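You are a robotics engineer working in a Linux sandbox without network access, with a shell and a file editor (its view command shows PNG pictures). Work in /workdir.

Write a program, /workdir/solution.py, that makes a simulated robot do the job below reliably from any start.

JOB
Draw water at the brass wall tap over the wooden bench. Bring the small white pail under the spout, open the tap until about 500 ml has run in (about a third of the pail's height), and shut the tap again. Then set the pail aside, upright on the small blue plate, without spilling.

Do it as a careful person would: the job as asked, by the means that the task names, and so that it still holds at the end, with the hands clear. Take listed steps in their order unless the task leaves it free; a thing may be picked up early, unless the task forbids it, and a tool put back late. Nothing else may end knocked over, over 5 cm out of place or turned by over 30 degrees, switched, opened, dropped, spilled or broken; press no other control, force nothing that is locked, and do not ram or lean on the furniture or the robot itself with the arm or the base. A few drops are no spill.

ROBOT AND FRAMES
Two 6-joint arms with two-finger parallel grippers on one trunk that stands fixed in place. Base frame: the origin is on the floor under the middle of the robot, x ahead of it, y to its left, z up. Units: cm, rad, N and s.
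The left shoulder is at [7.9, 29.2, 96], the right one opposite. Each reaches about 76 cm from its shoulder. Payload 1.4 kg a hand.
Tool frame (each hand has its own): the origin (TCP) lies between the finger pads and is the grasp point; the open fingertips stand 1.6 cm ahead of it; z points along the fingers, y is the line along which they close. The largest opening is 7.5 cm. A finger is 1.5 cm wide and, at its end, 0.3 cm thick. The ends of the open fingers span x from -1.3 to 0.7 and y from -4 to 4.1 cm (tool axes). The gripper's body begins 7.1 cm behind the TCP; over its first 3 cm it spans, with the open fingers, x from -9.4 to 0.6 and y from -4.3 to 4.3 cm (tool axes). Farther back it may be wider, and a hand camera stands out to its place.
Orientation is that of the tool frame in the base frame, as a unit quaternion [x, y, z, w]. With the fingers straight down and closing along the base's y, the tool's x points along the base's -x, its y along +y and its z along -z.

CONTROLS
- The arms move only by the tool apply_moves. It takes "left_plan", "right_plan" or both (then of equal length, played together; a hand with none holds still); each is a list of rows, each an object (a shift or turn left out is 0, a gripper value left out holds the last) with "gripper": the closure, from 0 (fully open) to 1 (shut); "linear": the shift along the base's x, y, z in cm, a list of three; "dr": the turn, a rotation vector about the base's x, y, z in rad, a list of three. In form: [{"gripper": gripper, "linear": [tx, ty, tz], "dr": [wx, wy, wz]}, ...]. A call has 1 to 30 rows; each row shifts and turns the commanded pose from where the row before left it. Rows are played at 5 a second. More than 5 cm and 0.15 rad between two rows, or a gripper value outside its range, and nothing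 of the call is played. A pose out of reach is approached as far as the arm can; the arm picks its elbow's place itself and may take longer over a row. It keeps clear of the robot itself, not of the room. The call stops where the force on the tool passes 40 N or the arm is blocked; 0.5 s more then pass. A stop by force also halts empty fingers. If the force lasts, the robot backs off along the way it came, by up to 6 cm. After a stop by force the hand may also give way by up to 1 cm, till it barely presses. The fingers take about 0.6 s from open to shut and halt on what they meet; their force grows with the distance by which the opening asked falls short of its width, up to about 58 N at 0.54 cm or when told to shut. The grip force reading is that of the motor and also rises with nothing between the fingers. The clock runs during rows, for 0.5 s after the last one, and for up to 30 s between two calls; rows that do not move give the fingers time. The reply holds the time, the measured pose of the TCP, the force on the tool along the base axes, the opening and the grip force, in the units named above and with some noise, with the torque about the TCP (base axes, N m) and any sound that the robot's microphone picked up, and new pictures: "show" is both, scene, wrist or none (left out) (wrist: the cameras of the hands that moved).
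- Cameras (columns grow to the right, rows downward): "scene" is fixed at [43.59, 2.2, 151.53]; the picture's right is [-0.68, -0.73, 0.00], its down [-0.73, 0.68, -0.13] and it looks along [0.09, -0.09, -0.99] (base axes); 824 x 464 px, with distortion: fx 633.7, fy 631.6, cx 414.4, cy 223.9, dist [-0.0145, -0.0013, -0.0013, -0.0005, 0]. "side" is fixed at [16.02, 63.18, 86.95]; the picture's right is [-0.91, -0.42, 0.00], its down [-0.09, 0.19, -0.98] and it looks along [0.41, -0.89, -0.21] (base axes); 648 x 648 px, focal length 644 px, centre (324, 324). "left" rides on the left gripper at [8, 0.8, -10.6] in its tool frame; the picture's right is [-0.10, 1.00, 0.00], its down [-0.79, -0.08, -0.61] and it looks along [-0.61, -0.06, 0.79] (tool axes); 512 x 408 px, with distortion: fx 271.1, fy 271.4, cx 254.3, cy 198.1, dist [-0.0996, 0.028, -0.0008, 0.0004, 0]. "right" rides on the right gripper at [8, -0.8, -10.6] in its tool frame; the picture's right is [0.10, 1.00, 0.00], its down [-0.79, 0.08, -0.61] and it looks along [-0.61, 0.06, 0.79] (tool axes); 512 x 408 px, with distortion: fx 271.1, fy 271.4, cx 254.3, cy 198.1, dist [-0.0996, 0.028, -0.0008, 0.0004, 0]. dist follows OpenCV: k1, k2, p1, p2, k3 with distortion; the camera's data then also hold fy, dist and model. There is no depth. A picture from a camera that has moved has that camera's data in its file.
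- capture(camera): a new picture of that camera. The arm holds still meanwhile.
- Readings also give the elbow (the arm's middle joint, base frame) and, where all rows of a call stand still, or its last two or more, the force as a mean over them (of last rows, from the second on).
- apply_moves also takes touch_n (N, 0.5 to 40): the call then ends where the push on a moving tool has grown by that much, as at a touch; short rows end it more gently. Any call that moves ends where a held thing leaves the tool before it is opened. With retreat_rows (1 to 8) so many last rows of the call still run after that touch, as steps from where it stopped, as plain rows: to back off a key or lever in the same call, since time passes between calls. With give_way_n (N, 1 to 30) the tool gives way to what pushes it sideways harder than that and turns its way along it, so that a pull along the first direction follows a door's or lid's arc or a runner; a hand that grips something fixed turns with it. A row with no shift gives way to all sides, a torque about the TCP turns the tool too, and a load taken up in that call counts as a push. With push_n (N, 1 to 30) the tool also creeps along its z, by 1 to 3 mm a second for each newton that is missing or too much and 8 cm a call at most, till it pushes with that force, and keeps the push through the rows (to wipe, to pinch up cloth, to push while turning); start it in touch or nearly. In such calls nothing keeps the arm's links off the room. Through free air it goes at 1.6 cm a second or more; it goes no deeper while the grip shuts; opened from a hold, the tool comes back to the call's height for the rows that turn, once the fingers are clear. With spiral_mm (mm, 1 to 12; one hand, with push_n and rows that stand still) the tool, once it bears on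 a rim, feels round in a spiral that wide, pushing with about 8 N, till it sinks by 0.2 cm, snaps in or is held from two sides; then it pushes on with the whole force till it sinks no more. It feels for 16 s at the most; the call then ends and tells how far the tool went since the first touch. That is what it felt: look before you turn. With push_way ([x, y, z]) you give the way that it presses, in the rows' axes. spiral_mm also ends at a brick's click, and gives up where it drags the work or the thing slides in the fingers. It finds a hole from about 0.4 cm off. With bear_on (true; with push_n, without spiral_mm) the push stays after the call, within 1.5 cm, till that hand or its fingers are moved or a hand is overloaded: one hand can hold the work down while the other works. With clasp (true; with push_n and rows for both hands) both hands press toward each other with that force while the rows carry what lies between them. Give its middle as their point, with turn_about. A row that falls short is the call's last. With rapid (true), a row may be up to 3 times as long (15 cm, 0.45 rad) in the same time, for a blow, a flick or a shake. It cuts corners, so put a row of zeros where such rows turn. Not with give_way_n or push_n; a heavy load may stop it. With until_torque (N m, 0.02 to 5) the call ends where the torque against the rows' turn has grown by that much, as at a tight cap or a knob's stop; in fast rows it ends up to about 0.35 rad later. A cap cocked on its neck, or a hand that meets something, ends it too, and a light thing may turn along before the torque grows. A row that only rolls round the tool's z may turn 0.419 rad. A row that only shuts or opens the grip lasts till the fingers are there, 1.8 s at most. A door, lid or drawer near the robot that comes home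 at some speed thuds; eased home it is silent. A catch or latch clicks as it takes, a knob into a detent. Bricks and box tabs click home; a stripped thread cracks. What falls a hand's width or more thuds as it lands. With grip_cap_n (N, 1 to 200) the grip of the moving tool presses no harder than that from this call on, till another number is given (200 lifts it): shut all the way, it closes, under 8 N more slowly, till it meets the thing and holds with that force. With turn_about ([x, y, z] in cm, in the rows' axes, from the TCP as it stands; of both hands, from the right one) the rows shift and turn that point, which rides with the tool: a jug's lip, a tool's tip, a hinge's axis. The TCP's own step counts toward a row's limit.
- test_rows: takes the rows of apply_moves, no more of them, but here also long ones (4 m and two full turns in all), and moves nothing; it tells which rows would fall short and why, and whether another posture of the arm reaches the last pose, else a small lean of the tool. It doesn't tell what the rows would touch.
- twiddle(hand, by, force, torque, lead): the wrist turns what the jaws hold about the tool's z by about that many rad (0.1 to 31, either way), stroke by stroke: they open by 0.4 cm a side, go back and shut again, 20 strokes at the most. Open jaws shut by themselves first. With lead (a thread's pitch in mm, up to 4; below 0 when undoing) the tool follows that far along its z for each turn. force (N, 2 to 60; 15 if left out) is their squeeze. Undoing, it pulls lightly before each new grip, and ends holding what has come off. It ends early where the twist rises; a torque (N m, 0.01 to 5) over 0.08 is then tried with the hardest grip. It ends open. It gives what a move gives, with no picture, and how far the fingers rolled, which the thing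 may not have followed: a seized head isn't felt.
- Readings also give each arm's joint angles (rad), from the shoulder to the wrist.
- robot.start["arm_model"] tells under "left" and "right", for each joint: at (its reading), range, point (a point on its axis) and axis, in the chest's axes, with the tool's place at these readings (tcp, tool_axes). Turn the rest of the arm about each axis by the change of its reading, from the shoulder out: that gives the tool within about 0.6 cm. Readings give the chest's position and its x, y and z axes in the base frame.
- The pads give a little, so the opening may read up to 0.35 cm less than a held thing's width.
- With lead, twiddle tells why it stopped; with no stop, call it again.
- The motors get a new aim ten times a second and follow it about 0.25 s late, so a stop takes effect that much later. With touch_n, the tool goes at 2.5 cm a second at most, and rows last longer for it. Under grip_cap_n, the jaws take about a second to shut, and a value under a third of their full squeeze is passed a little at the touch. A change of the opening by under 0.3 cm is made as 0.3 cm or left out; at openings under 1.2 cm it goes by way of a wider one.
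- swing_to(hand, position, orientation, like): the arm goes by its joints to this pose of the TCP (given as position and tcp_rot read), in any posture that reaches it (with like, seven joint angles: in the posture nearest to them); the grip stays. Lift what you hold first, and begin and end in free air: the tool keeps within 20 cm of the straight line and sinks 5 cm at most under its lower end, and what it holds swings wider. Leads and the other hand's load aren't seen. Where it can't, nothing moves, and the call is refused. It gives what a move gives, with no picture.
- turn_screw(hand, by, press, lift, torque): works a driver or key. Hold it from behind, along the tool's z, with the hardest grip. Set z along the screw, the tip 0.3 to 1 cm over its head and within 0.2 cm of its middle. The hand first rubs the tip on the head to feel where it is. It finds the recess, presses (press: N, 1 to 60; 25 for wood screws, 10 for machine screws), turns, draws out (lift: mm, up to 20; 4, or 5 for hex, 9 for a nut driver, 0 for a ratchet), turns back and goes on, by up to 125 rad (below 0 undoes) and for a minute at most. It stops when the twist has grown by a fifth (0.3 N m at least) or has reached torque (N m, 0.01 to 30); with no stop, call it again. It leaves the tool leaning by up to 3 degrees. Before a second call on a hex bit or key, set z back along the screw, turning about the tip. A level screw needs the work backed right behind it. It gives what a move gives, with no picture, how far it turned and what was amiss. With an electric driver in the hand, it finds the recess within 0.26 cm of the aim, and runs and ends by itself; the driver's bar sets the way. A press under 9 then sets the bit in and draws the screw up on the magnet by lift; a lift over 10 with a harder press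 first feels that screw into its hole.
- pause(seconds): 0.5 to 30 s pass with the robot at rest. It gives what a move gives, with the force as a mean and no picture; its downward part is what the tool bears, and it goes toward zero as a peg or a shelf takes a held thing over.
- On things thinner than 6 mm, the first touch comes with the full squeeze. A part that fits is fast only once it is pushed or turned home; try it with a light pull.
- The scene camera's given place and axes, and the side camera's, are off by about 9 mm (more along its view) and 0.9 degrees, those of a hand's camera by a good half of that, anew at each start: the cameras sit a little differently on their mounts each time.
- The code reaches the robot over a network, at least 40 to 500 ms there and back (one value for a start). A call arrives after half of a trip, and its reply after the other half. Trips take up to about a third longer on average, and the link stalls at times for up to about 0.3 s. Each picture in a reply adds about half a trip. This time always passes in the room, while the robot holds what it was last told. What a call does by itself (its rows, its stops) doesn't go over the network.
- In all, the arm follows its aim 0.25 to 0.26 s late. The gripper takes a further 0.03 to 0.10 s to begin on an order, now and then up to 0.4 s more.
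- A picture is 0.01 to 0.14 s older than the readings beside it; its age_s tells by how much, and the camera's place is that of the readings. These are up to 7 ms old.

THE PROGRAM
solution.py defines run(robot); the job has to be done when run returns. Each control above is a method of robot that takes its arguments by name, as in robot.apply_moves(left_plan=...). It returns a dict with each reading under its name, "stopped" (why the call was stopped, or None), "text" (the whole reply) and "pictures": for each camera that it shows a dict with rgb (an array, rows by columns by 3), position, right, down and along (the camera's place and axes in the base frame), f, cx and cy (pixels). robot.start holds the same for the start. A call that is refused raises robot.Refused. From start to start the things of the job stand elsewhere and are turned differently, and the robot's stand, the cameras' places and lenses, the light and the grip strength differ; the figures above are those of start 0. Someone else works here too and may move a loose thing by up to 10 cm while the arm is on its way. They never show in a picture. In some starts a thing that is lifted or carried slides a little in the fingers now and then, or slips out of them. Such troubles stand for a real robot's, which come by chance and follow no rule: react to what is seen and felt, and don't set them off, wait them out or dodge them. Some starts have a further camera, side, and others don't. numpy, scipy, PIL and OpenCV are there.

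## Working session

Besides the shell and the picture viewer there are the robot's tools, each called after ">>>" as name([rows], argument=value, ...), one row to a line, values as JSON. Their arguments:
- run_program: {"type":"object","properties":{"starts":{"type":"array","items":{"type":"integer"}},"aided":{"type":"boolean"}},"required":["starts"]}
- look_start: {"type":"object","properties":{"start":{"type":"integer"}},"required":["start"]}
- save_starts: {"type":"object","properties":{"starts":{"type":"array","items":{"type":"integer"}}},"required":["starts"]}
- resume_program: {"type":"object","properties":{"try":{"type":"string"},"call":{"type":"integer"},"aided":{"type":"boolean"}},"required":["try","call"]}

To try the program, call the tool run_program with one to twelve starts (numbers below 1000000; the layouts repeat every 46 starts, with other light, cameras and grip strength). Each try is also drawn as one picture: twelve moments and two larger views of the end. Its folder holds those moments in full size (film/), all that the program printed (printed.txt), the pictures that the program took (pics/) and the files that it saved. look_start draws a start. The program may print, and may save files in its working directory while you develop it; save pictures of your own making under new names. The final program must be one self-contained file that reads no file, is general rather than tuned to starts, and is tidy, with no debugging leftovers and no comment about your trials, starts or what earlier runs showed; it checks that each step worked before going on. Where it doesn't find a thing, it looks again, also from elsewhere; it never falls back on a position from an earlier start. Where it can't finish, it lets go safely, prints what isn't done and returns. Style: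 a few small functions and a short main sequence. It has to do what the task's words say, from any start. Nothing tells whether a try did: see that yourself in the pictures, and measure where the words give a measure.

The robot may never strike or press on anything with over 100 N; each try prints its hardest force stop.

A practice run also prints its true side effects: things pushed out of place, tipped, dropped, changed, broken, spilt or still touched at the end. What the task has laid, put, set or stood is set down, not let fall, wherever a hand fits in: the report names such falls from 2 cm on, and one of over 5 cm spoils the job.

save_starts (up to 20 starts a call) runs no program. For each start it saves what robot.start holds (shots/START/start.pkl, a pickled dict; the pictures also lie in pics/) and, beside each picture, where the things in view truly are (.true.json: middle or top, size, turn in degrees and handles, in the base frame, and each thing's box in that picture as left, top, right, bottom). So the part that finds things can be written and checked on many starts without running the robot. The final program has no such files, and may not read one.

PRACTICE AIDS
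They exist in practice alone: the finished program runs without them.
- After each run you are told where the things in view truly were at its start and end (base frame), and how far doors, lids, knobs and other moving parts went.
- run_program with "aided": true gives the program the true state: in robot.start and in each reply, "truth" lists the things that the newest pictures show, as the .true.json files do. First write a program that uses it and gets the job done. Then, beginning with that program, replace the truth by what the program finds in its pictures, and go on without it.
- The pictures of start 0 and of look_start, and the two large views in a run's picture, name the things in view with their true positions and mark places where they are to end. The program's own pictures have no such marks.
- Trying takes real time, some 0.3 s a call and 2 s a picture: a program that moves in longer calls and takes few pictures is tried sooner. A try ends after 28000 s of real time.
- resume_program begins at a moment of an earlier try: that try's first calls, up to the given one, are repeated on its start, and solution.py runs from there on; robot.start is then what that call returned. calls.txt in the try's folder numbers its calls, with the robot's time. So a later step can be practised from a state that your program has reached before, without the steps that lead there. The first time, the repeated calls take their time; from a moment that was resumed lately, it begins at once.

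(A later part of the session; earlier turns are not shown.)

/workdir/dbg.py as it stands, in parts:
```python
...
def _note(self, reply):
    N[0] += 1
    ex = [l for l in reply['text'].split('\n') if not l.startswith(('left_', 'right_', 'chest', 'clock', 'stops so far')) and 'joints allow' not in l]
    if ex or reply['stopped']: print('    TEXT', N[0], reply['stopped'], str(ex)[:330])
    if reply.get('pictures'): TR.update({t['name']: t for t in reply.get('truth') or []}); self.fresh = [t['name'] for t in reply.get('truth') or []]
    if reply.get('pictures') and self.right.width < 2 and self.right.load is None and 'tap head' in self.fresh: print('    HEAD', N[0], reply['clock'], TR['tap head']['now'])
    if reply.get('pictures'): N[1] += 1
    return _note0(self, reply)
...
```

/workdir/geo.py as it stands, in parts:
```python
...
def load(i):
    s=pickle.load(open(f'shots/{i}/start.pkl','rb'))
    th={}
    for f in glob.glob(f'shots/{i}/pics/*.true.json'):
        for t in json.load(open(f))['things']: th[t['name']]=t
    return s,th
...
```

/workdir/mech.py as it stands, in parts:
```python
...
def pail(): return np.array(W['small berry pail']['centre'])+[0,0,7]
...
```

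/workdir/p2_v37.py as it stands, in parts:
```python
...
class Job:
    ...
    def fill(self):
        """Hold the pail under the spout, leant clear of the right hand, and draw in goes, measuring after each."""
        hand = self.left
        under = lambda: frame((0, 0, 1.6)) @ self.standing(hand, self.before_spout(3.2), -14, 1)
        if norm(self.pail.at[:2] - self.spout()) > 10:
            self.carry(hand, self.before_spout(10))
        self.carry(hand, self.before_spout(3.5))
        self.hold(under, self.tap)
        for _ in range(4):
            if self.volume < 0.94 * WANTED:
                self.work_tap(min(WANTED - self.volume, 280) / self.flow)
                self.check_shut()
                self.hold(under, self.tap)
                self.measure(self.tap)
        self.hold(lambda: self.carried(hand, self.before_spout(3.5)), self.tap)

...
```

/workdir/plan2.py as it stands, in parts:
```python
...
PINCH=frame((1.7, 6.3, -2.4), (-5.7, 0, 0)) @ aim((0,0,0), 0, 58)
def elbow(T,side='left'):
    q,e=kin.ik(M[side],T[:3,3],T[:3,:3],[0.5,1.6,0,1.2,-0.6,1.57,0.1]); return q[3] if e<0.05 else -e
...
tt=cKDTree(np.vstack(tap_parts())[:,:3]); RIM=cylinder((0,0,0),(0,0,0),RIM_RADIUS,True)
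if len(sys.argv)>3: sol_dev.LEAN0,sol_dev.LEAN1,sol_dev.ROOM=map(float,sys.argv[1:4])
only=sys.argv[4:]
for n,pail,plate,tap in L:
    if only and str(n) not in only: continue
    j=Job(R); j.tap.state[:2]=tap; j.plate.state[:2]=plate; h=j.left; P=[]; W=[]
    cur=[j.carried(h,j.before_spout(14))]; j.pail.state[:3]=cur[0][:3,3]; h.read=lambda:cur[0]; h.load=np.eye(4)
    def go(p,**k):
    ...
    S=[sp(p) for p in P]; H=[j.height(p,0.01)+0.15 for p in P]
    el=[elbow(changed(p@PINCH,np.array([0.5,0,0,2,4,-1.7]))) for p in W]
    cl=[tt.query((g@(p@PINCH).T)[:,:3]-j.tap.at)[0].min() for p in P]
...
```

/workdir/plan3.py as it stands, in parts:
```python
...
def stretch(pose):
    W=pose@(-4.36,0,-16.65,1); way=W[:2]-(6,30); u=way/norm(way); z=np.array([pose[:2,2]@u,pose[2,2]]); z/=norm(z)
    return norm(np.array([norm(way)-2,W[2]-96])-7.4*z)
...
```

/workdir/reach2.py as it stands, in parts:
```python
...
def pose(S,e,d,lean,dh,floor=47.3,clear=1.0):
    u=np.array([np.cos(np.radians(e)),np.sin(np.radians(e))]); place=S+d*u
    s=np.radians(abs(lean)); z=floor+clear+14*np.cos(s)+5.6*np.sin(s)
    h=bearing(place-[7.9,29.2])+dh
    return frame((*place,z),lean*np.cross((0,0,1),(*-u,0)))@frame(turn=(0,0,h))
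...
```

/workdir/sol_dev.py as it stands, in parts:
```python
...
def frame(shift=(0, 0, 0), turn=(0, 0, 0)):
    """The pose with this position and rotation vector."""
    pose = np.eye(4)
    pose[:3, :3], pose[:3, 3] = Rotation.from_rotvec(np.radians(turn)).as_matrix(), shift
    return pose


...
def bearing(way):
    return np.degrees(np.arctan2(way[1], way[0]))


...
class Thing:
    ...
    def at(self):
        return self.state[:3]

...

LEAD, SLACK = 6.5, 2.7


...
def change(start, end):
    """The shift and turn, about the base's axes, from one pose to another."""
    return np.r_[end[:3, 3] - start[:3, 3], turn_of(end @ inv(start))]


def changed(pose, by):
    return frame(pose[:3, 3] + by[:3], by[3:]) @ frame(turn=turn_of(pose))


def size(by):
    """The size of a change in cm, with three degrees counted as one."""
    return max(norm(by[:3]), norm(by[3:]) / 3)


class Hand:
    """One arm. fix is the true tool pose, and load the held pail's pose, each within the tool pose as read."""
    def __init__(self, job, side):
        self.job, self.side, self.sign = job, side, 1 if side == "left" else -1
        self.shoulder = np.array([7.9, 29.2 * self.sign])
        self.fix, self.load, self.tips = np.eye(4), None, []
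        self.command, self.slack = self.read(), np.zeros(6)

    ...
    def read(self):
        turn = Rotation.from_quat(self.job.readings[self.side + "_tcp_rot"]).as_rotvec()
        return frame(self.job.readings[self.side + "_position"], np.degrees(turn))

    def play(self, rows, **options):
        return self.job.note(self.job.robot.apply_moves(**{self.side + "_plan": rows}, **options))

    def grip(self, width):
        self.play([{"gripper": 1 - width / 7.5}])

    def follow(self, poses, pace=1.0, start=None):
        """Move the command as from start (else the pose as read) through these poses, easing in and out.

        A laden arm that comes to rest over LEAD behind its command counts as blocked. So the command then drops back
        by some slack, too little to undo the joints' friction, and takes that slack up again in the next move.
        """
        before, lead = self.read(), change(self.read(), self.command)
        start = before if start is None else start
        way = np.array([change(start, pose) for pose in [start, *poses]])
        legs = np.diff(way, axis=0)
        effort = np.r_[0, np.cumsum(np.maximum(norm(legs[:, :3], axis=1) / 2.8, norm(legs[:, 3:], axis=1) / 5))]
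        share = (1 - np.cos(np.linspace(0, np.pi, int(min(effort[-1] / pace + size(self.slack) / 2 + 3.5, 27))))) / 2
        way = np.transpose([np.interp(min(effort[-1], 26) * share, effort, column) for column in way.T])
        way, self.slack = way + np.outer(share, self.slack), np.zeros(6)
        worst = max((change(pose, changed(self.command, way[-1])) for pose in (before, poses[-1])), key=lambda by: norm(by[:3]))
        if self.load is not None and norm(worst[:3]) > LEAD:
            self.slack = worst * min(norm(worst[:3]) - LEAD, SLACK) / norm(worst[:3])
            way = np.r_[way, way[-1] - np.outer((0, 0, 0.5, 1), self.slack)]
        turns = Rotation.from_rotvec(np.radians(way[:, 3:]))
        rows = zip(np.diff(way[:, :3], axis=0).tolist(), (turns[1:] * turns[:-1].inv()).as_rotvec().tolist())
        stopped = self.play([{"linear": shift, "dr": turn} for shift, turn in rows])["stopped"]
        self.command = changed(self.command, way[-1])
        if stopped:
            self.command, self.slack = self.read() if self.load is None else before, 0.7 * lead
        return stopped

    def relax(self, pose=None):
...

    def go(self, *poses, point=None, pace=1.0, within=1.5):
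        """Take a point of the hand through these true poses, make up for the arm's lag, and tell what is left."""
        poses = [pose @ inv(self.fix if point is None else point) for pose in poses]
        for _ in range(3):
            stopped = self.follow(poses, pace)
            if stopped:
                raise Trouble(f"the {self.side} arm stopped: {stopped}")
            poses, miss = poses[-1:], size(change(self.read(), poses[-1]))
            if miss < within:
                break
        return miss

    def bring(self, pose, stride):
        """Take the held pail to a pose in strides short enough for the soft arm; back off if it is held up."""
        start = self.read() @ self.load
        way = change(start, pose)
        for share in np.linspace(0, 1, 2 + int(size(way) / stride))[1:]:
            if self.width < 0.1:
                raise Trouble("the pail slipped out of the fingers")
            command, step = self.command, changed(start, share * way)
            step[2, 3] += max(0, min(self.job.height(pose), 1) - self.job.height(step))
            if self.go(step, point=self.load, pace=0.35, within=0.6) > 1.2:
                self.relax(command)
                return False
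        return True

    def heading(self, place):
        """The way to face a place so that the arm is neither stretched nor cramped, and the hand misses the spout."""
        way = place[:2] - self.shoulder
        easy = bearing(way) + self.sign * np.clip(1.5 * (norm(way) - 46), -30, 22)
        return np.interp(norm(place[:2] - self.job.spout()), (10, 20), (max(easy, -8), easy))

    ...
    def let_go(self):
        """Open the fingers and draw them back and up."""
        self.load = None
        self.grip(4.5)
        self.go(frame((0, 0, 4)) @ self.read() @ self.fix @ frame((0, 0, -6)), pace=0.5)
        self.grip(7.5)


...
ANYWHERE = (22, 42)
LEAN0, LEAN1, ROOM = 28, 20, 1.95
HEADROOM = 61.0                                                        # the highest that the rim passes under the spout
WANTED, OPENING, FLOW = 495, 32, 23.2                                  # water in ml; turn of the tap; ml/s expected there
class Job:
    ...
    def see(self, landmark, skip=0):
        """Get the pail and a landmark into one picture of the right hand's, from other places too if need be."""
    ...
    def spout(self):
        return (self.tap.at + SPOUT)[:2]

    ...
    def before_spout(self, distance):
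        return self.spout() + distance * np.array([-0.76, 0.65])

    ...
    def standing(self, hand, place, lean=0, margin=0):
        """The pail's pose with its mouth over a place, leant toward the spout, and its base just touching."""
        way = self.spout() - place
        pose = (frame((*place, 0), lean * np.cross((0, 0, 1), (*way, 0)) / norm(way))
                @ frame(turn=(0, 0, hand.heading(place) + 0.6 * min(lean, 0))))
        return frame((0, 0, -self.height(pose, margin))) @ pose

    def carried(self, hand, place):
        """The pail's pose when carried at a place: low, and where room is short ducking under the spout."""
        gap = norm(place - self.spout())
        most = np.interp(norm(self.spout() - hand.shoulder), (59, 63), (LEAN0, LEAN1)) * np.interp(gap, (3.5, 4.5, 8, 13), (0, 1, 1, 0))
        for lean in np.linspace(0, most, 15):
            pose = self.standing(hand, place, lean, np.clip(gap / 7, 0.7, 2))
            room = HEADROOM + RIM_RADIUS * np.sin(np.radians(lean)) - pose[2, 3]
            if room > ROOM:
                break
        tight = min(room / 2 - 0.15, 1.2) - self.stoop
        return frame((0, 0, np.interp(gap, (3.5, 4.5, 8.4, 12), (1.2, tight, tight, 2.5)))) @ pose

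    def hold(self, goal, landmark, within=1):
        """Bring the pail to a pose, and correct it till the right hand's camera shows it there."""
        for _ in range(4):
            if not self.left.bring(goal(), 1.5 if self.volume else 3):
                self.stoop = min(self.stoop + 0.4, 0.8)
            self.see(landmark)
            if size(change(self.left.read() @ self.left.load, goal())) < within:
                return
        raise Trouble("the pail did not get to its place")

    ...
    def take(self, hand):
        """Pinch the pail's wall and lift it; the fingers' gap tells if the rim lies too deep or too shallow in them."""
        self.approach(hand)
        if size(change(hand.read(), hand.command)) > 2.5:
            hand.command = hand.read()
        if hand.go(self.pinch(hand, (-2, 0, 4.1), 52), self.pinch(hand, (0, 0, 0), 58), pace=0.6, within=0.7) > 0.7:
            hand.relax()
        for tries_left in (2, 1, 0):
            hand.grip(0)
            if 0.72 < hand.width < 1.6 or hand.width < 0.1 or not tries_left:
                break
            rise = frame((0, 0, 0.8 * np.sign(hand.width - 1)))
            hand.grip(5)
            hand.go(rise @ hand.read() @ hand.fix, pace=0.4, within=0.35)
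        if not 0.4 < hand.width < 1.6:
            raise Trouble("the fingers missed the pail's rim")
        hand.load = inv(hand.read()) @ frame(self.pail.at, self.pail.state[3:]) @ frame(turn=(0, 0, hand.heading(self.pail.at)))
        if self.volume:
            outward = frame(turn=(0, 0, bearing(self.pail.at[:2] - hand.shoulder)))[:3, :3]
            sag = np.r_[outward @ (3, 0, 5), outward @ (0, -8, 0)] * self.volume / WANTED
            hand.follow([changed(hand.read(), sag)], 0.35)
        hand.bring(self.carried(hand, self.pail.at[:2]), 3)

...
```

```bash
cd /workdir && cp p2.py p2_v43.py && python - <<'E'
import re
s=open('p2.py').read()
def rep(a,b,n=1):
    global s
    assert s.count(a)==n,(a,s.count(a))
    s=s.replace(a,b)
rep('''LEAD, SLACK = 6.5, 2.7
''','''LEAD, SLACK, REACH = 6.5, 2.7, 49.3     # see Hand.follow; the most that an arm stretches with ease
SAG = np.array([(2.1, 0, 3.5), (0, -5.6, 0)]) / 500     # outward and upward shift, and turn, that bear 1 ml
''')
rep('''        self.fix, self.load, self.tips = np.eye(4), None, []
''','''        self.fix, self.load, self.borne, self.tips = np.eye(4), None, 0, []
''')
rep('''    def play(self, rows, **options):''','''    def stretch(self, pose):
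        """How far the arm stretches for a tool pose, from the shoulder to the first joint of the wrist."""
        wrist = (pose @ (-4.4, 0, -16.6, 1))[:3] - (6, 30 * self.sign, 96)
        link = np.array([pose[:2, 2] @ wrist[:2] / norm(wrist[:2]), pose[2, 2]])
        return norm((norm(wrist[:2]) - 2, wrist[2]) - 7.4 * link / norm(link))

    def play(self, rows, **options):''')
rep('''        stopped = self.play([{"linear": shift, "dr": turn} for shift, turn in rows])["stopped"]
        self.command = changed(self.command, way[-1])
        if stopped:
            self.command, self.slack = self.read() if self.load is None else before, 0.7 * lead
        return stopped
''','''        reply = self.play([{"linear": shift, "dr": turn} for shift, turn in rows])
        self.command = changed(self.read(), lead) if "out of reach" in reply["text"] else changed(self.command, way[-1])
        if reply["stopped"]:
            self.command, self.slack = self.read() if self.load is None else before, 0.7 * lead
        return reply["stopped"]
''')
rep('''    def go(self, *poses, point=None, pace=1.0, within=1.5):''','''    def go(self, *poses, point=None, pace=1.0, within=1.5, tries=3):''')
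rep('''        for _ in range(3):
            stopped = self.follow(poses, pace)''','''        for _ in range(tries):
            stopped = self.follow(poses, pace)''')
rep('''    def bring(self, pose, stride):
        """Take the held pail to a pose in strides short enough for the soft arm; back off if it is held up."""
        start = self.read() @ self.load
''','''    def bear(self):
        """Raise the command by as much as the water that has newly come into the pail weighs the arm down."""
        water = self.job.volume - self.borne
        if water > 60:
            outward = frame(turn=(0, 0, bearing(self.read()[:2, 3] - self.shoulder)))[:3, :3]
            self.follow([changed(self.read(), np.ravel(water * SAG @ outward.T))], 0.35)
            self.borne += water

    def bring(self, pose, stride):
        """Take the held pail to a pose in strides short enough for the soft arm; back off if it is held up."""
        self.bear()
        start = self.read() @ self.load
''')
rep('''pace=0.35, within=0.6) > 1.2:''','''pace=0.35, within=0.6, tries=round(8 / stride)) > 1.2:''')
rep('''        self.load = None
        self.grip(4.5)''','''        self.load, self.borne = None, 0
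        self.grip(4.5)''')
rep('''LEAN0, LEAN1, ROOM = 28, 20, 1.95
''','')
rep('''hand.heading(place) + 0.6 * min(lean, 0))))''','''hand.heading(place) + 0.5 * lean)))''')
rep('''        most = np.interp(norm(self.spout() - hand.shoulder), (59, 63), (LEAN0, LEAN1)) * np.interp(gap, (3.5, 4.5, 8, 13), (0, 1, 1, 0))
        for lean in np.linspace(0, most, 15):
''','''        for lean in np.linspace(0, np.interp(gap, (3.5, 5.5, 8, 13), (0, 27, 27, 0)), 15):
''')
rep('''            if room > ROOM:
''','''            if room > 1.95 or hand.stretch(pose @ inv(hand.load)) > REACH:
''')
rep('''np.interp(gap, (3.5, 4.5, 8.4, 12), (1.2, tight, tight, 2.5))''','''np.interp(gap, (4.3, 5.5, 8.4, 12), (1.2, tight, tight, 2.5))''')
rep('''        if self.volume:
            outward = frame(turn=(0, 0, bearing(self.pail.at[:2] - hand.shoulder)))[:3, :3]
            sag = np.r_[outward @ (3, 0, 5), outward @ (0, -8, 0)] * self.volume / WANTED
            hand.follow([changed(hand.read(), sag)], 0.35)
''','')
rep('''        for _ in range(4):
            if not self.left.bring(goal(), 1.5 if self.volume else 3):
                self.stoop = min(self.stoop + 0.4, 0.8)
            self.see(landmark)
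            if size(change(self.left.read() @ self.left.load, goal())) < within:
                return
''','''        for ease in (0, 0, 0.5, 1):
            if not self.left.bring(goal(), 1.5 if self.volume else 3):
                self.stoop = min(self.stoop + 0.4, 0.8)
            self.see(landmark)
            if size(change(self.left.read() @ self.left.load, goal())) < within + ease:
                return
''')
rep('''        for _ in range(4):
            self.hold(lambda: frame((0, 0, 1.6)) @ self.standing(hand, self.before_spout(3.2), -14, 1), self.tap, 1.5)
''','''        under = lambda: frame((0, 0, 1.6)) @ self.standing(hand, self.before_spout(3.2), -14, 1)
        for _ in range(4):
            if size(change(hand.read() @ hand.load, frame((0, 0, -1.6)) @ under())) > 2:
                self.hold(under, self.tap, 1.5)
''')
open('p2.py','w').write(s)
s=open('plan2.py').read()
rep('''h.read=lambda:cur[0]; h.load=np.eye(4)''','''h.read=lambda:cur[0]@ERR; h.bear=lambda:0''')
rep('''h=j.left; P=[]''','''h=j.left; h.load=inv(ERR); P=[]''')
rep('''def elbow''','''ERR=changed(PINCH,np.array([0.5,0,0,2,4,-1.7])*float(sys.argv[1]))
def elbow''')
rep('''if len(sys.argv)>3: sol_dev.LEAN0,sol_dev.LEAN1,sol_dev.ROOM=map(float,sys.argv[1:4])
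only=sys.argv[4:]''','only=sys.argv[2:]')
rep('''elbow(changed(p@PINCH,np.array([0.5,0,0,2,4,-1.7])))''','elbow(p@ERR)')
open('plan2.py','w').write(s)
E
cat p1.py p2.py > sol_dev.py; python plan2.py 1; python plan2.py 2 0 4 41 44 34 3
python - <<'E'
import pickle,glob,collections
print(collections.Counter(tuple(pickle.load(open(f,'rb'))['chest position']) for f in glob.glob('/workdir/shots/*/start.pkl')))
E
```

```text
 0 [69.1  0. ] d4.7 spout 1.2 1.7 base 1.0 1.2 el 0.92 clr 4.8 strides 8 [16, 19, 15, 14, 0, 14, 0, 8, 14]
 1 [59.1  0. ] d24.2 spout 1.2 1.1 base 1.0 1.0 el 1.59 clr 5.0 strides 20 [16, 12, 0, 0, 0, 14, 0, 0, 0, 12, 16]
 2 [59.1 -5. ] d15.1 spout 0.9 0.7 base 0.9 1.0 el 1.25 clr 4.5 strides 21 [16, 25, 27, 14, 0, 14, 0, 14, 27, 25, 16]
 3 [69.1  0. ] d20.5 spout 0.9 1.0 base 1.3 1.2 el 0.98 clr 5.1 strides 21 [16, 23, 15, 0, 0, 14, 0, 0, 15, 23, 16]
 4 [69.1  0. ] d9.7 spout 0.9 1.0 base 1.1 1.0 el 0.94 clr 4.9 strides 14 [16, 19, 19, 14, 0, 14, 0, 14, 17, 15, 15]
 5 [64.1  0. ] d5.4 spout 1.2 1.5 base 1.0 1.0 el 1.31 clr 4.8 strides 8 [16, 17, 15, 14, 0, 14, 0, 11, 14]
 6 [64.1  5. ] d13.6 spout 0.6 0.6 base 1.1 1.1 el 1.34 clr 4.5 strides 21 [16, 25, 27, 14, 0, 14, 0, 14, 27, 25, 16]
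 7 [59.1  5. ] d17.4 spout 1.2 1.2 base 1.5 1.5 el 1.69 clr 5.0 strides 23 [16, 23, 21, 14, 0, 14, 0, 14, 21, 23, 16]
 8 [64.1  5. ] d18.2 spout 1.1 1.1 base 1.0 1.0 el 1.44 clr 4.8 strides 20 [16, 27, 19, 14, 0, 14, 0, 14, 19, 27, 16]
 9 [64.1  5. ] d17.8 spout 1.2 1.2 base 0.9 0.9 el 1.44 clr 4.8 strides 20 [16, 27, 15, 13, 0, 14, 0, 13, 15, 27, 16]
10 [64.1  0. ] d10.1 spout 0.9 0.9 base 1.1 1.1 el 1.32 clr 4.9 strides 16 [16, 17, 19, 14, 0, 14, 0, 14, 19, 17, 16, 14]
11 [64.1  0. ] d15.8 spout 0.9 1.0 base 1.3 1.2 el 1.21 clr 4.8 strides 24 [16, 27, 25, 14, 0, 14, 0, 14, 25, 27, 16]
12 [64.1  5. ] d24.6 spout 1.2 1.2 base 1.0 1.0 el 1.44 clr 5.0 strides 19 [14, 12, 0, 0, 0, 14, 0, 0, 0, 12, 14]
14 [64.1  5. ] d9.8 spout 0.8 1.0 base 1.1 1.0 el 1.40 clr 4.6 strides 15 [16, 23, 23, 14, 0, 14, 0, 11, 21, 17, 15, 15]
16 [69.1  5. ] d18.3 spout 1.1 1.1 base 1.2 1.2 el 1.06 clr 5.0 strides 22 [16, 27, 23, 14, 0, 14, 0, 14, 23, 27, 16]
17 [59.1  5. ] d23.2 spout 0.2 0.5 base 1.0 1.0 el 1.69 clr 5.0 strides 19 [15, 12, 0, 0, 0, 14, 0, 0, 0, 12, 15]
18 [64.1  5. ] d6.8 spout 1.2 1.2 base 1.2 1.0 el 1.44 clr 4.9 strides 10 [16, 23, 21, 14, 0, 14, 0, 12, 15, 15]
19 [69.1  0. ] d20.6 spout 1.2 1.2 base 1.3 1.3 el 0.97 clr 5.0 strides 18 [16, 15, 13, 11, 0, 14, 0, 11, 14, 15, 16]
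20 [59.1  0. ] d14.4 spout 0.6 0.6 base 1.0 1.1 el 1.46 clr 4.5 strides 20 [16, 23, 27, 14, 0, 14, 0, 14, 27, 23, 16]
21 [69.1  0. ] d25.0 spout 1.2 1.2 base 1.0 1.0 el 0.98 clr 5.1 strides 19 [12, 12, 0, 0, 0, 14, 0, 0, 0, 12, 12]
23 [64.1  0. ] d15.3 spout 0.8 0.8 base 0.9 0.9 el 1.16 clr 4.5 strides 21 [16, 27, 27, 14, 0, 14, 0, 14, 27, 27, 16]
24 [64.1  0. ] d6.5 spout 1.2 1.2 base 1.0 1.0 el 1.31 clr 4.8 strides 10 [16, 17, 15, 14, 0, 14, 0, 11, 15, 15]
26 [64.1 -5. ] d19.1 spout 1.1 1.2 base 1.1 1.2 el 1.07 clr 4.8 strides 22 [16, 27, 17, 13, 0, 14, 0, 13, 17, 27, 16]
27 [64.1  0. ] d18.7 spout 1.1 1.2 base 1.2 1.2 el 1.30 clr 4.8 strides 22 [16, 27, 17, 13, 0, 14, 0, 13, 17, 27, 16]
28 [64.1  0. ] d13.0 spout 0.6 0.7 base 1.0 0.9 el 1.16 clr 4.5 strides 21 [16, 27, 27, 14, 0, 14, 0, 14, 27, 27, 16, 11]
29 [59.1  0. ] d7.9 spout 0.7 1.1 base 1.0 1.0 el 1.47 clr 4.2 strides 16 [16, 27, 27, 14, 0, 14, 0, 8, 18, 21, 15, 15]
30 [59.1 -5. ] d14.9 spout 0.7 0.8 base 0.9 0.9 el 1.25 clr 4.5 strides 23 [16, 27, 27, 14, 0, 14, 0, 14, 27, 27, 16]
31 [64.1  5. ] d10.5 spout 0.9 0.9 base 1.0 1.0 el 1.46 clr 4.9 strides 15 [15, 15, 19, 14, 0, 14, 0, 14, 19, 15, 15, 14]
32 [59.1  0. ] d10.2 spout 0.9 0.9 base 1.0 1.0 el 1.61 clr 4.9 strides 15 [16, 15, 17, 14, 0, 14, 0, 14, 17, 15, 16, 14]
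33 [64.1 -5. ] d10.6 spout 0.9 0.9 base 1.0 1.0 el 1.11 clr 4.9 strides 15 [15, 15, 19, 14, 0, 14, 0, 14, 19, 15, 15, 13]
34 [64.1 -5. ] d12.1 spout 0.6 0.6 base 1.1 1.1 el 0.88 clr 4.5 strides 19 [16, 25, 27, 14, 0, 14, 0, 14, 27, 25, 16]
35 [64.1  0. ] d27.8 spout 1.2 1.2 base 1.0 1.0 el 1.33 clr 5.0 strides 20 [10, 0, 0, 0, 0, 14, 0, 0, 0, 0, 10]
36 [59.1  0. ] d7.7 spout 0.6 1.0 base 0.9 1.0 el 1.47 clr 3.8 strides 17 [16, 27, 27, 14, 0, 14, 0, 7, 14, 23, 21, 15, 15]
37 [64.1 -5. ] d17.5 spout 1.0 1.0 base 0.9 0.9 el 1.07 clr 4.8 strides 22 [16, 27, 17, 13, 0, 14, 0, 13, 17, 27, 16]
38 [59.1  0. ] d14.3 spout 0.6 0.6 base 1.0 1.2 el 1.46 clr 4.5 strides 20 [16, 23, 27, 14, 0, 14, 0, 14, 27, 23, 16]
39 [64.1  0. ] d21.4 spout 0.8 1.0 base 1.2 1.1 el 1.33 clr 5.0 strides 19 [16, 14, 12, 0, 0, 14, 0, 0, 12, 13, 16]
41 [69.1  0. ] d14.4 spout 0.7 0.7 base 0.7 0.7 el 0.84 clr 4.9 strides 18 [16, 23, 23, 14, 0, 14, 0, 14, 23, 23, 16]
42 [64.1  5. ] d14.0 spout 0.6 0.7 base 1.0 0.9 el 1.35 clr 4.5 strides 20 [16, 27, 27, 14, 0, 14, 0, 14, 27, 27, 16]
43 [64.1  0. ] d17.2 spout 1.0 0.8 base 0.8 0.9 el 1.30 clr 4.8 strides 21 [16, 27, 17, 13, 0, 14, 0, 13, 17, 27, 16]
44 [69.1  5. ] d14.4 spout 0.6 0.5 base 1.0 1.1 el 0.95 clr 4.5 strides 19 [16, 23, 27, 14, 0, 14, 0, 14, 27, 23, 16]
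45 [59.1  0. ] d13.6 spout 0.7 0.8 base 1.2 1.1 el 1.47 clr 4.5 strides 24 [16, 27, 27, 14, 0, 14, 0, 14, 27, 27, 16, 12]
 0 [69.1  0. ] d4.7 spout 1.1 1.5 base 1.0 1.1 el 0.87 clr 5.4 strides 7 [16, 19, 13, 7, 0, 14, 0, 3, 8]
 3 [69.1  0. ] d20.5 spout 0.8 0.9 base 1.1 1.1 el 0.84 clr 5.1 strides 21 [16, 21, 14, 0, 0, 14, 0, 0, 14, 21, 16]
 4 [69.1  0. ] d9.7 spout 0.7 0.7 base 1.1 1.0 el 0.82 clr 5.2 strides 13 [16, 19, 15, 10, 0, 14, 0, 10, 15, 15, 15]
34 [64.1 -5. ] d12.1 spout 0.5 0.7 base 1.1 0.9 el 0.81 clr 4.9 strides 18 [16, 25, 23, 14, 0, 14, 0, 14, 23, 25, 16]
41 [69.1  0. ] d14.4 spout 0.7 0.0 base 0.2 0.8 el 0.80 clr 5.1 strides 15 [16, 23, 15, 8, 0, 14, 0, 8, 15, 23, 16]
44 [69.1  5. ] d14.4 spout 0.7 0.8 base 0.7 0.7 el 0.86 clr 5.0 strides 18 [16, 23, 23, 14, 0, 14, 0, 14, 23, 23, 16]
Counter({(0.0, -0.01, 96.0): 5, (0.0, -0.0, 96.0): 4, (-0.01, -0.0, 96.0): 3, (0.0, 0.01, 96.0): 3, (-0.0, 0.01, 96.01): 3, (0.01, -0.01, 96.0): 3, (-0.01, 0.0, 95.99): 3, (-0.01, 0.01, 96.0): 2, (0.01, 0.01, 96.01): 2, (0.01, 0.01, 96.0): 2, (0.01, 0.0, 96.01): 2, (-0.0, 0.01, 95.99): 2, (-0.01, -0.01, 95.99): 2, (0.02, 0.0, 96.0): 1, (0.01, -0.01, 95.98): 1, (-0.0, -0.01, 95.99): 1, (-0.0, 0.02, 96.01): 1, (0.02, 0.02, 96.0): 1, (0.01, -0.0, 95.99): 1, (0.0, -0.03, 96.01): 1, (-0.02, 0.0, 96.01): 1, (0.03, -0.0, 96.0): 1, (0.02, 0.01, 96.02): 1, (0.01, -0.03, 96.0): 1, (-0.0, -0.01, 96.02): 1, (-0.0, 0.01, 96.03): 1, (-0.01, -0.01, 96.01): 1, (-0.01, 0.01, 95.99): 1, (0.0, -0.01, 95.98): 1, (0.0, 0.0, 95.99): 1, (-0.0, -0.0, 96.01): 1, (0.01, -0.0, 96.0): 1, (0.02, -0.02, 96.0): 1, (-0.0, -0.01, 96.01): 1, (-0.02, -0.01, 96.0): 1})
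```

```bash
cd /workdir && python plan2.py 1 20 | head -34; python plan2.py 1 17 | head -28
```

```text
20 [59.1  0. ] d14.4 spout 0.6 0.6 base 1.0 1.1 el 1.46 clr 4.5 strides 20 [16, 23, 27, 14, 0, 14, 0, 14, 27, 23, 16]
  gap 13.6 lean 1 z 63.6 spout 5.5 base 3.8
  gap 13.3 lean 2 z 63.7 spout 5.1 base 3.7
  gap 12.9 lean 3 z 63.7 spout 4.8 base 3.7
  gap 12.6 lean 4 z 63.8 spout 4.4 base 3.6
  gap 12.2 lean 5 z 63.9 spout 4.1 base 3.6
  gap 11.8 lean 6 z 64.0 spout 3.7 base 3.5
  gap 11.5 lean 8 z 63.8 spout 3.4 base 3.3
  gap 11.2 lean 10 z 63.6 spout 3.1 base 3.1
  gap 10.9 lean 11 z 63.5 spout 2.9 base 2.9
  gap 10.6 lean 13 z 63.3 spout 2.7 base 2.7
  gap 10.3 lean 15 z 63.1 spout 2.5 base 2.5
  gap 10.0 lean 16 z 62.9 spout 2.3 base 2.3
  gap 9.2 lean 18 z 62.8 spout 1.9 base 2.1
  gap 8.5 lean 21 z 62.7 spout 1.6 base 1.9
  gap 7.7 lean 23 z 62.5 spout 1.5 base 1.7
  gap 7.1 lean 24 z 62.7 spout 1.3 base 1.7
  gap 6.5 lean 26 z 62.8 spout 1.3 base 1.6
  gap 5.9 lean 27 z 62.9 spout 1.3 base 1.6
  gap 5.7 lean 25 z 63.0 spout 1.0 base 1.3
  gap 5.5 lean 23 z 63.2 spout 0.7 base 1.0
  gap 5.2 lean 21 z 63.4 spout 0.6 base 1.6
  gap 5.0 lean 18 z 63.0 spout 0.9 base 1.7
  gap 4.8 lean 16 z 62.7 spout 1.2 base 1.6
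  gap 4.6 lean 14 z 62.3 spout 1.4 base 1.5
  gap 4.4 lean 12 z 62.4 spout 1.5 base 1.5
  gap 4.2 lean 9 z 62.4 spout 1.6 base 1.5
  gap 4.0 lean 7 z 62.4 spout 1.7 base 1.5
  gap 3.9 lean 5 z 62.4 spout 1.8 base 1.5
  gap 3.7 lean 2 z 62.5 spout 2.0 base 1.4
  gap 3.5 lean 0 z 62.5 spout 2.2 base 1.4
  gap 3.5 lean 2 z 62.7 spout 2.2 base 1.4
  gap 3.4 lean 5 z 62.9 spout 2.3 base 1.5
  gap 3.4 lean 7 z 63.2 spout 2.3 base 1.6
17 [59.1  5. ] d23.2 spout 0.2 0.5 base 1.0 1.0 el 1.69 clr 5.0 strides 19 [15, 12, 0, 0, 0, 14, 0, 0, 0, 12, 15]
  gap 13.6 lean 1 z 63.8 spout 5.5 base 2.6
  gap 13.3 lean 2 z 63.7 spout 5.1 base 2.6
  gap 12.9 lean 3 z 63.7 spout 4.8 base 2.7
  gap 12.6 lean 4 z 63.7 spout 4.4 base 2.6
  gap 12.2 lean 5 z 63.6 spout 4.1 base 2.8
  gap 11.8 lean 6 z 63.6 spout 3.7 base 2.7
  gap 11.5 lean 8 z 63.4 spout 3.4 base 2.6
  gap 11.2 lean 9 z 63.2 spout 3.1 base 2.5
  gap 10.9 lean 11 z 63.0 spout 2.9 base 2.5
  gap 10.6 lean 12 z 62.8 spout 2.7 base 2.3
  gap 10.3 lean 14 z 62.6 spout 2.6 base 2.2
  gap 10.0 lean 15 z 62.4 spout 2.5 base 2.1
  gap 9.2 lean 14 z 62.0 spout 1.9 base 1.9
  gap 8.5 lean 13 z 61.6 spout 1.5 base 1.7
  gap 7.7 lean 12 z 61.2 spout 1.3 base 1.3
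  gap 7.4 lean 10 z 61.3 spout 0.9 base 1.2
  gap 7.1 lean 8 z 61.4 spout 0.5 base 1.1
  gap 6.8 lean 6 z 61.5 spout 0.2 base 2.2
  gap 6.5 lean 4 z 61.0 spout 0.5 base 1.8
  gap 6.2 lean 2 z 60.4 spout 0.9 base 1.4
  gap 5.9 lean 0 z 59.9 spout 1.4 base 1.0
  gap 5.5 lean 0 z 59.9 spout 1.5 base 1.1
  gap 5.0 lean 0 z 60.0 spout 1.7 base 1.2
  gap 4.6 lean 0 z 60.1 spout 1.9 base 1.3
  gap 4.2 lean 0 z 60.2 spout 2.2 base 1.3
  gap 3.8 lean 0 z 60.2 spout 2.5 base 1.3
  gap 3.5 lean 0 z 60.2 spout 2.7 base 1.4
```

```bash
cd /workdir && sed -i 's/(3.5, 5.5, 8, 13), (0, 27, 27, 0)/(3.5, 4.8, 8, 13), (0, 27, 27, 0)/; s/np.interp(gap, (4.3, 5.5, 8.4, 12), (1.2, tight/np.interp(gap, (4, 5.2, 8.4, 12), (1.2, tight/' p2.py && cat p1.py p2.py > sol_dev.py; python plan2.py 1 | awk '{print}' | cut -c1-150 | sort -k6,6 | head -50; python plan2.py 2 0 4 41 44 34 3
```

```text
 0 [69.1  0. ] d4.7 spout 1.2 1.7 base 1.0 1.1 el 0.89 clr 4.6 strides 8 [16, 19, 15, 16, 0, 14, 0, 12, 15]
 1 [59.1  0. ] d24.2 spout 1.2 1.1 base 1.0 1.0 el 1.59 clr 5.0 strides 20 [16, 12, 0, 0, 0, 14, 0, 0, 0, 12, 16]
 2 [59.1 -5. ] d15.1 spout 1.1 0.9 base 0.7 1.0 el 1.25 clr 4.2 strides 21 [16, 25, 27, 20, 0, 14, 0, 20, 27, 25, 16]
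 3 [69.1  0. ] d20.5 spout 0.9 1.0 base 1.2 1.2 el 0.98 clr 5.1 strides 21 [16, 23, 15, 0, 0, 14, 0, 0, 15, 23, 16]
 4 [69.1  0. ] d9.7 spout 1.2 1.2 base 1.1 1.0 el 0.84 clr 4.5 strides 15 [16, 19, 19, 17, 0, 14, 0, 18, 17, 15, 15]
 5 [64.1  0. ] d5.4 spout 1.2 1.5 base 1.0 1.0 el 1.28 clr 4.5 strides 9 [16, 17, 15, 16, 0, 14, 0, 15, 15]
 6 [64.1  5. ] d13.6 spout 1.1 0.8 base 0.9 1.0 el 1.34 clr 3.8 strides 21 [16, 25, 27, 22, 0, 14, 0, 22, 27, 25, 16]
 7 [59.1  5. ] d17.4 spout 1.2 1.2 base 1.5 1.5 el 1.67 clr 4.4 strides 23 [16, 23, 21, 19, 0, 14, 0, 19, 21, 23, 16]
 8 [64.1  5. ] d18.2 spout 1.1 1.1 base 1.0 1.0 el 1.43 clr 4.6 strides 19 [16, 27, 19, 16, 0, 14, 0, 16, 19, 27, 16]
 9 [64.1  5. ] d17.8 spout 1.2 1.2 base 0.9 0.9 el 1.44 clr 4.8 strides 20 [16, 27, 15, 12, 0, 14, 0, 12, 15, 27, 16]
10 [64.1  0. ] d10.1 spout 1.2 1.2 base 1.1 1.1 el 1.17 clr 4.1 strides 17 [16, 17, 19, 22, 0, 14, 0, 22, 19, 17, 16, 14]
11 [64.1  0. ] d15.8 spout 1.2 1.1 base 1.3 1.2 el 1.18 clr 4.0 strides 24 [16, 27, 25, 22, 0, 14, 0, 22, 25, 27, 16]
12 [64.1  5. ] d24.6 spout 1.2 1.2 base 1.0 1.0 el 1.44 clr 5.0 strides 19 [14, 12, 0, 0, 0, 14, 0, 0, 0, 12, 14]
14 [64.1  5. ] d9.8 spout 1.2 1.2 base 1.1 1.0 el 1.35 clr 4.0 strides 15 [16, 23, 23, 22, 0, 14, 0, 17, 19, 17, 15, 15]
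16 [69.1  5. ] d18.3 spout 1.1 1.1 base 1.2 1.2 el 1.03 clr 4.4 strides 21 [16, 27, 23, 19, 0, 14, 0, 19, 23, 27, 16]
17 [59.1  5. ] d23.2 spout 0.2 0.5 base 1.0 1.0 el 1.69 clr 5.0 strides 19 [15, 12, 0, 0, 0, 14, 0, 0, 0, 12, 15]
18 [64.1  5. ] d6.8 spout 1.2 1.2 base 1.2 1.0 el 1.39 clr 4.4 strides 11 [16, 23, 21, 19, 0, 14, 0, 15, 15, 15]
19 [69.1  0. ] d20.6 spout 1.2 1.2 base 1.3 1.3 el 0.97 clr 5.0 strides 18 [16, 15, 13, 11, 0, 14, 0, 11, 13, 15, 16]
20 [59.1  0. ] d14.4 spout 1.1 0.8 base 0.8 1.1 el 1.46 clr 3.9 strides 20 [16, 23, 27, 22, 0, 14, 0, 22, 27, 23, 16]
21 [69.1  0. ] d25.0 spout 1.2 1.2 base 1.0 1.0 el 0.98 clr 5.1 strides 19 [12, 12, 0, 0, 0, 14, 0, 0, 0, 12, 12]
23 [64.1  0. ] d15.3 spout 1.1 1.0 base 0.9 0.9 el 1.16 clr 3.9 strides 21 [16, 27, 27, 22, 0, 14, 0, 22, 27, 27, 16]
24 [64.1  0. ] d6.5 spout 1.2 1.2 base 1.0 1.0 el 1.27 clr 4.4 strides 10 [16, 17, 15, 16, 0, 14, 0, 15, 15, 15]
26 [64.1 -5. ] d19.1 spout 1.1 1.2 base 1.1 1.2 el 1.07 clr 4.7 strides 21 [16, 27, 17, 14, 0, 14, 0, 14, 17, 27, 16]
27 [64.1  0. ] d18.7 spout 1.1 1.2 base 1.2 1.2 el 1.30 clr 4.7 strides 21 [16, 27, 17, 14, 0, 14, 0, 14, 17, 27, 16]
28 [64.1  0. ] d13.0 spout 1.0 1.0 base 0.9 0.9 el 1.16 clr 3.8 strides 21 [16, 27, 27, 22, 0, 14, 0, 22, 27, 27, 16, 11]
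29 [59.1  0. ] d7.9 spout 1.0 1.2 base 1.0 1.0 el 1.42 clr 3.9 strides 18 [16, 27, 27, 22, 0, 14, 0, 13, 25, 21, 15, 15]
30 [59.1 -5. ] d14.9 spout 1.0 1.0 base 0.9 0.9 el 1.25 clr 3.9 strides 23 [16, 27, 27, 22, 0, 14, 0, 22, 27, 27, 16]
31 [64.1  5. ] d10.5 spout 1.3 1.3 base 1.0 1.0 el 1.34 clr 4.1 strides 16 [15, 15, 19, 22, 0, 14, 0, 22, 19, 15, 15, 14]
32 [59.1  0. ] d10.2 spout 1.2 1.2 base 1.0 1.0 el 1.50 clr 4.3 strides 16 [16, 15, 17, 20, 0, 14, 0, 20, 17, 15, 16, 14]
33 [64.1 -5. ] d10.6 spout 1.3 1.3 base 1.0 1.0 el 0.91 clr 4.1 strides 16 [15, 15, 19, 22, 0, 14, 0, 22, 19, 15, 15, 13]
34 [64.1 -5. ] d12.1 spout 1.1 0.9 base 1.0 1.0 el 0.88 clr 3.8 strides 19 [16, 25, 27, 22, 0, 14, 0, 22, 27, 25, 16]
35 [64.1  0. ] d27.8 spout 1.2 1.2 base 1.0 1.0 el 1.33 clr 5.0 strides 20 [10, 0, 0, 0, 0, 14, 0, 0, 0, 0, 10]
36 [59.1  0. ] d7.7 spout 1.0 1.1 base 0.9 1.0 el 1.44 clr 3.8 strides 18 [16, 27, 27, 22, 0, 14, 0, 10, 22, 25, 21, 15, 15]
37 [64.1 -5. ] d17.5 spout 1.0 1.0 base 0.9 0.9 el 1.07 clr 4.7 strides 21 [16, 27, 17, 14, 0, 14, 0, 14, 17, 27, 16]
38 [59.1  0. ] d14.3 spout 1.1 0.8 base 0.8 1.1 el 1.46 clr 3.9 strides 20 [16, 23, 27, 22, 0, 14, 0, 22, 27, 23, 16]
39 [64.1  0. ] d21.4 spout 0.8 1.0 base 1.2 1.1 el 1.33 clr 5.0 strides 19 [16, 14, 12, 0, 0, 14, 0, 0, 12, 13, 16]
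41 [69.1  0. ] d14.4 spout 0.9 0.7 base 0.7 0.7 el 0.84 clr 4.7 strides 18 [16, 23, 23, 17, 0, 14, 0, 17, 23, 23, 16]
42 [64.1  5. ] d14.0 spout 1.0 1.0 base 0.9 0.9 el 1.35 clr 3.8 strides 20 [16, 27, 27, 22, 0, 14, 0, 22, 27, 27, 16]
43 [64.1  0. ] d17.2 spout 1.0 0.8 base 0.8 0.9 el 1.30 clr 4.7 strides 20 [16, 27, 17, 14, 0, 14, 0, 14, 17, 27, 16]
44 [69.1  5. ] d14.4 spout 1.1 0.8 base 0.9 1.1 el 0.95 clr 3.9 strides 19 [16, 23, 27, 22, 0, 14, 0, 22, 27, 23, 16]
45 [59.1  0. ] d13.6 spout 1.1 1.1 base 1.2 1.1 el 1.47 clr 3.9 strides 24 [16, 27, 27, 22, 0, 14, 0, 22, 27, 27, 16, 12]
 0 [69.1  0. ] d4.7 spout 1.1 1.6 base 1.0 1.0 el 0.86 clr 5.4 strides 6 [16, 19, 13, 8, 0, 14, 0, 3, 7]
 3 [69.1  0. ] d20.5 spout 0.8 0.9 base 1.1 1.1 el 0.84 clr 5.1 strides 21 [16, 21, 14, 0, 0, 14, 0, 0, 14, 21, 16]
 4 [69.1  0. ] d9.7 spout 0.8 0.8 base 0.9 0.8 el 0.82 clr 5.2 strides 13 [16, 19, 15, 11, 0, 14, 0, 11, 15, 15, 15]
34 [64.1 -5. ] d12.1 spout 0.9 0.8 base 0.9 0.9 el 0.81 clr 4.3 strides 18 [16, 25, 23, 19, 0, 14, 0, 19, 23, 25, 16]
41 [69.1  0. ] d14.4 spout 0.7 0.0 base 0.2 0.8 el 0.80 clr 5.1 strides 16 [16, 23, 15, 9, 0, 14, 0, 9, 15, 23, 16]
44 [69.1  5. ] d14.4 spout 0.9 0.8 base 0.7 0.7 el 0.85 clr 4.5 strides 17 [16, 23, 23, 19, 0, 14, 0, 19, 23, 23, 16]
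```

```bash
cd /workdir && sed -i "s/ and 'joints allow' not in l\]/ and 'joints allow' not in l]/" dbg.py && cat p1.py p2.py dbg.py > solution.py
```

```text
(no output)
```

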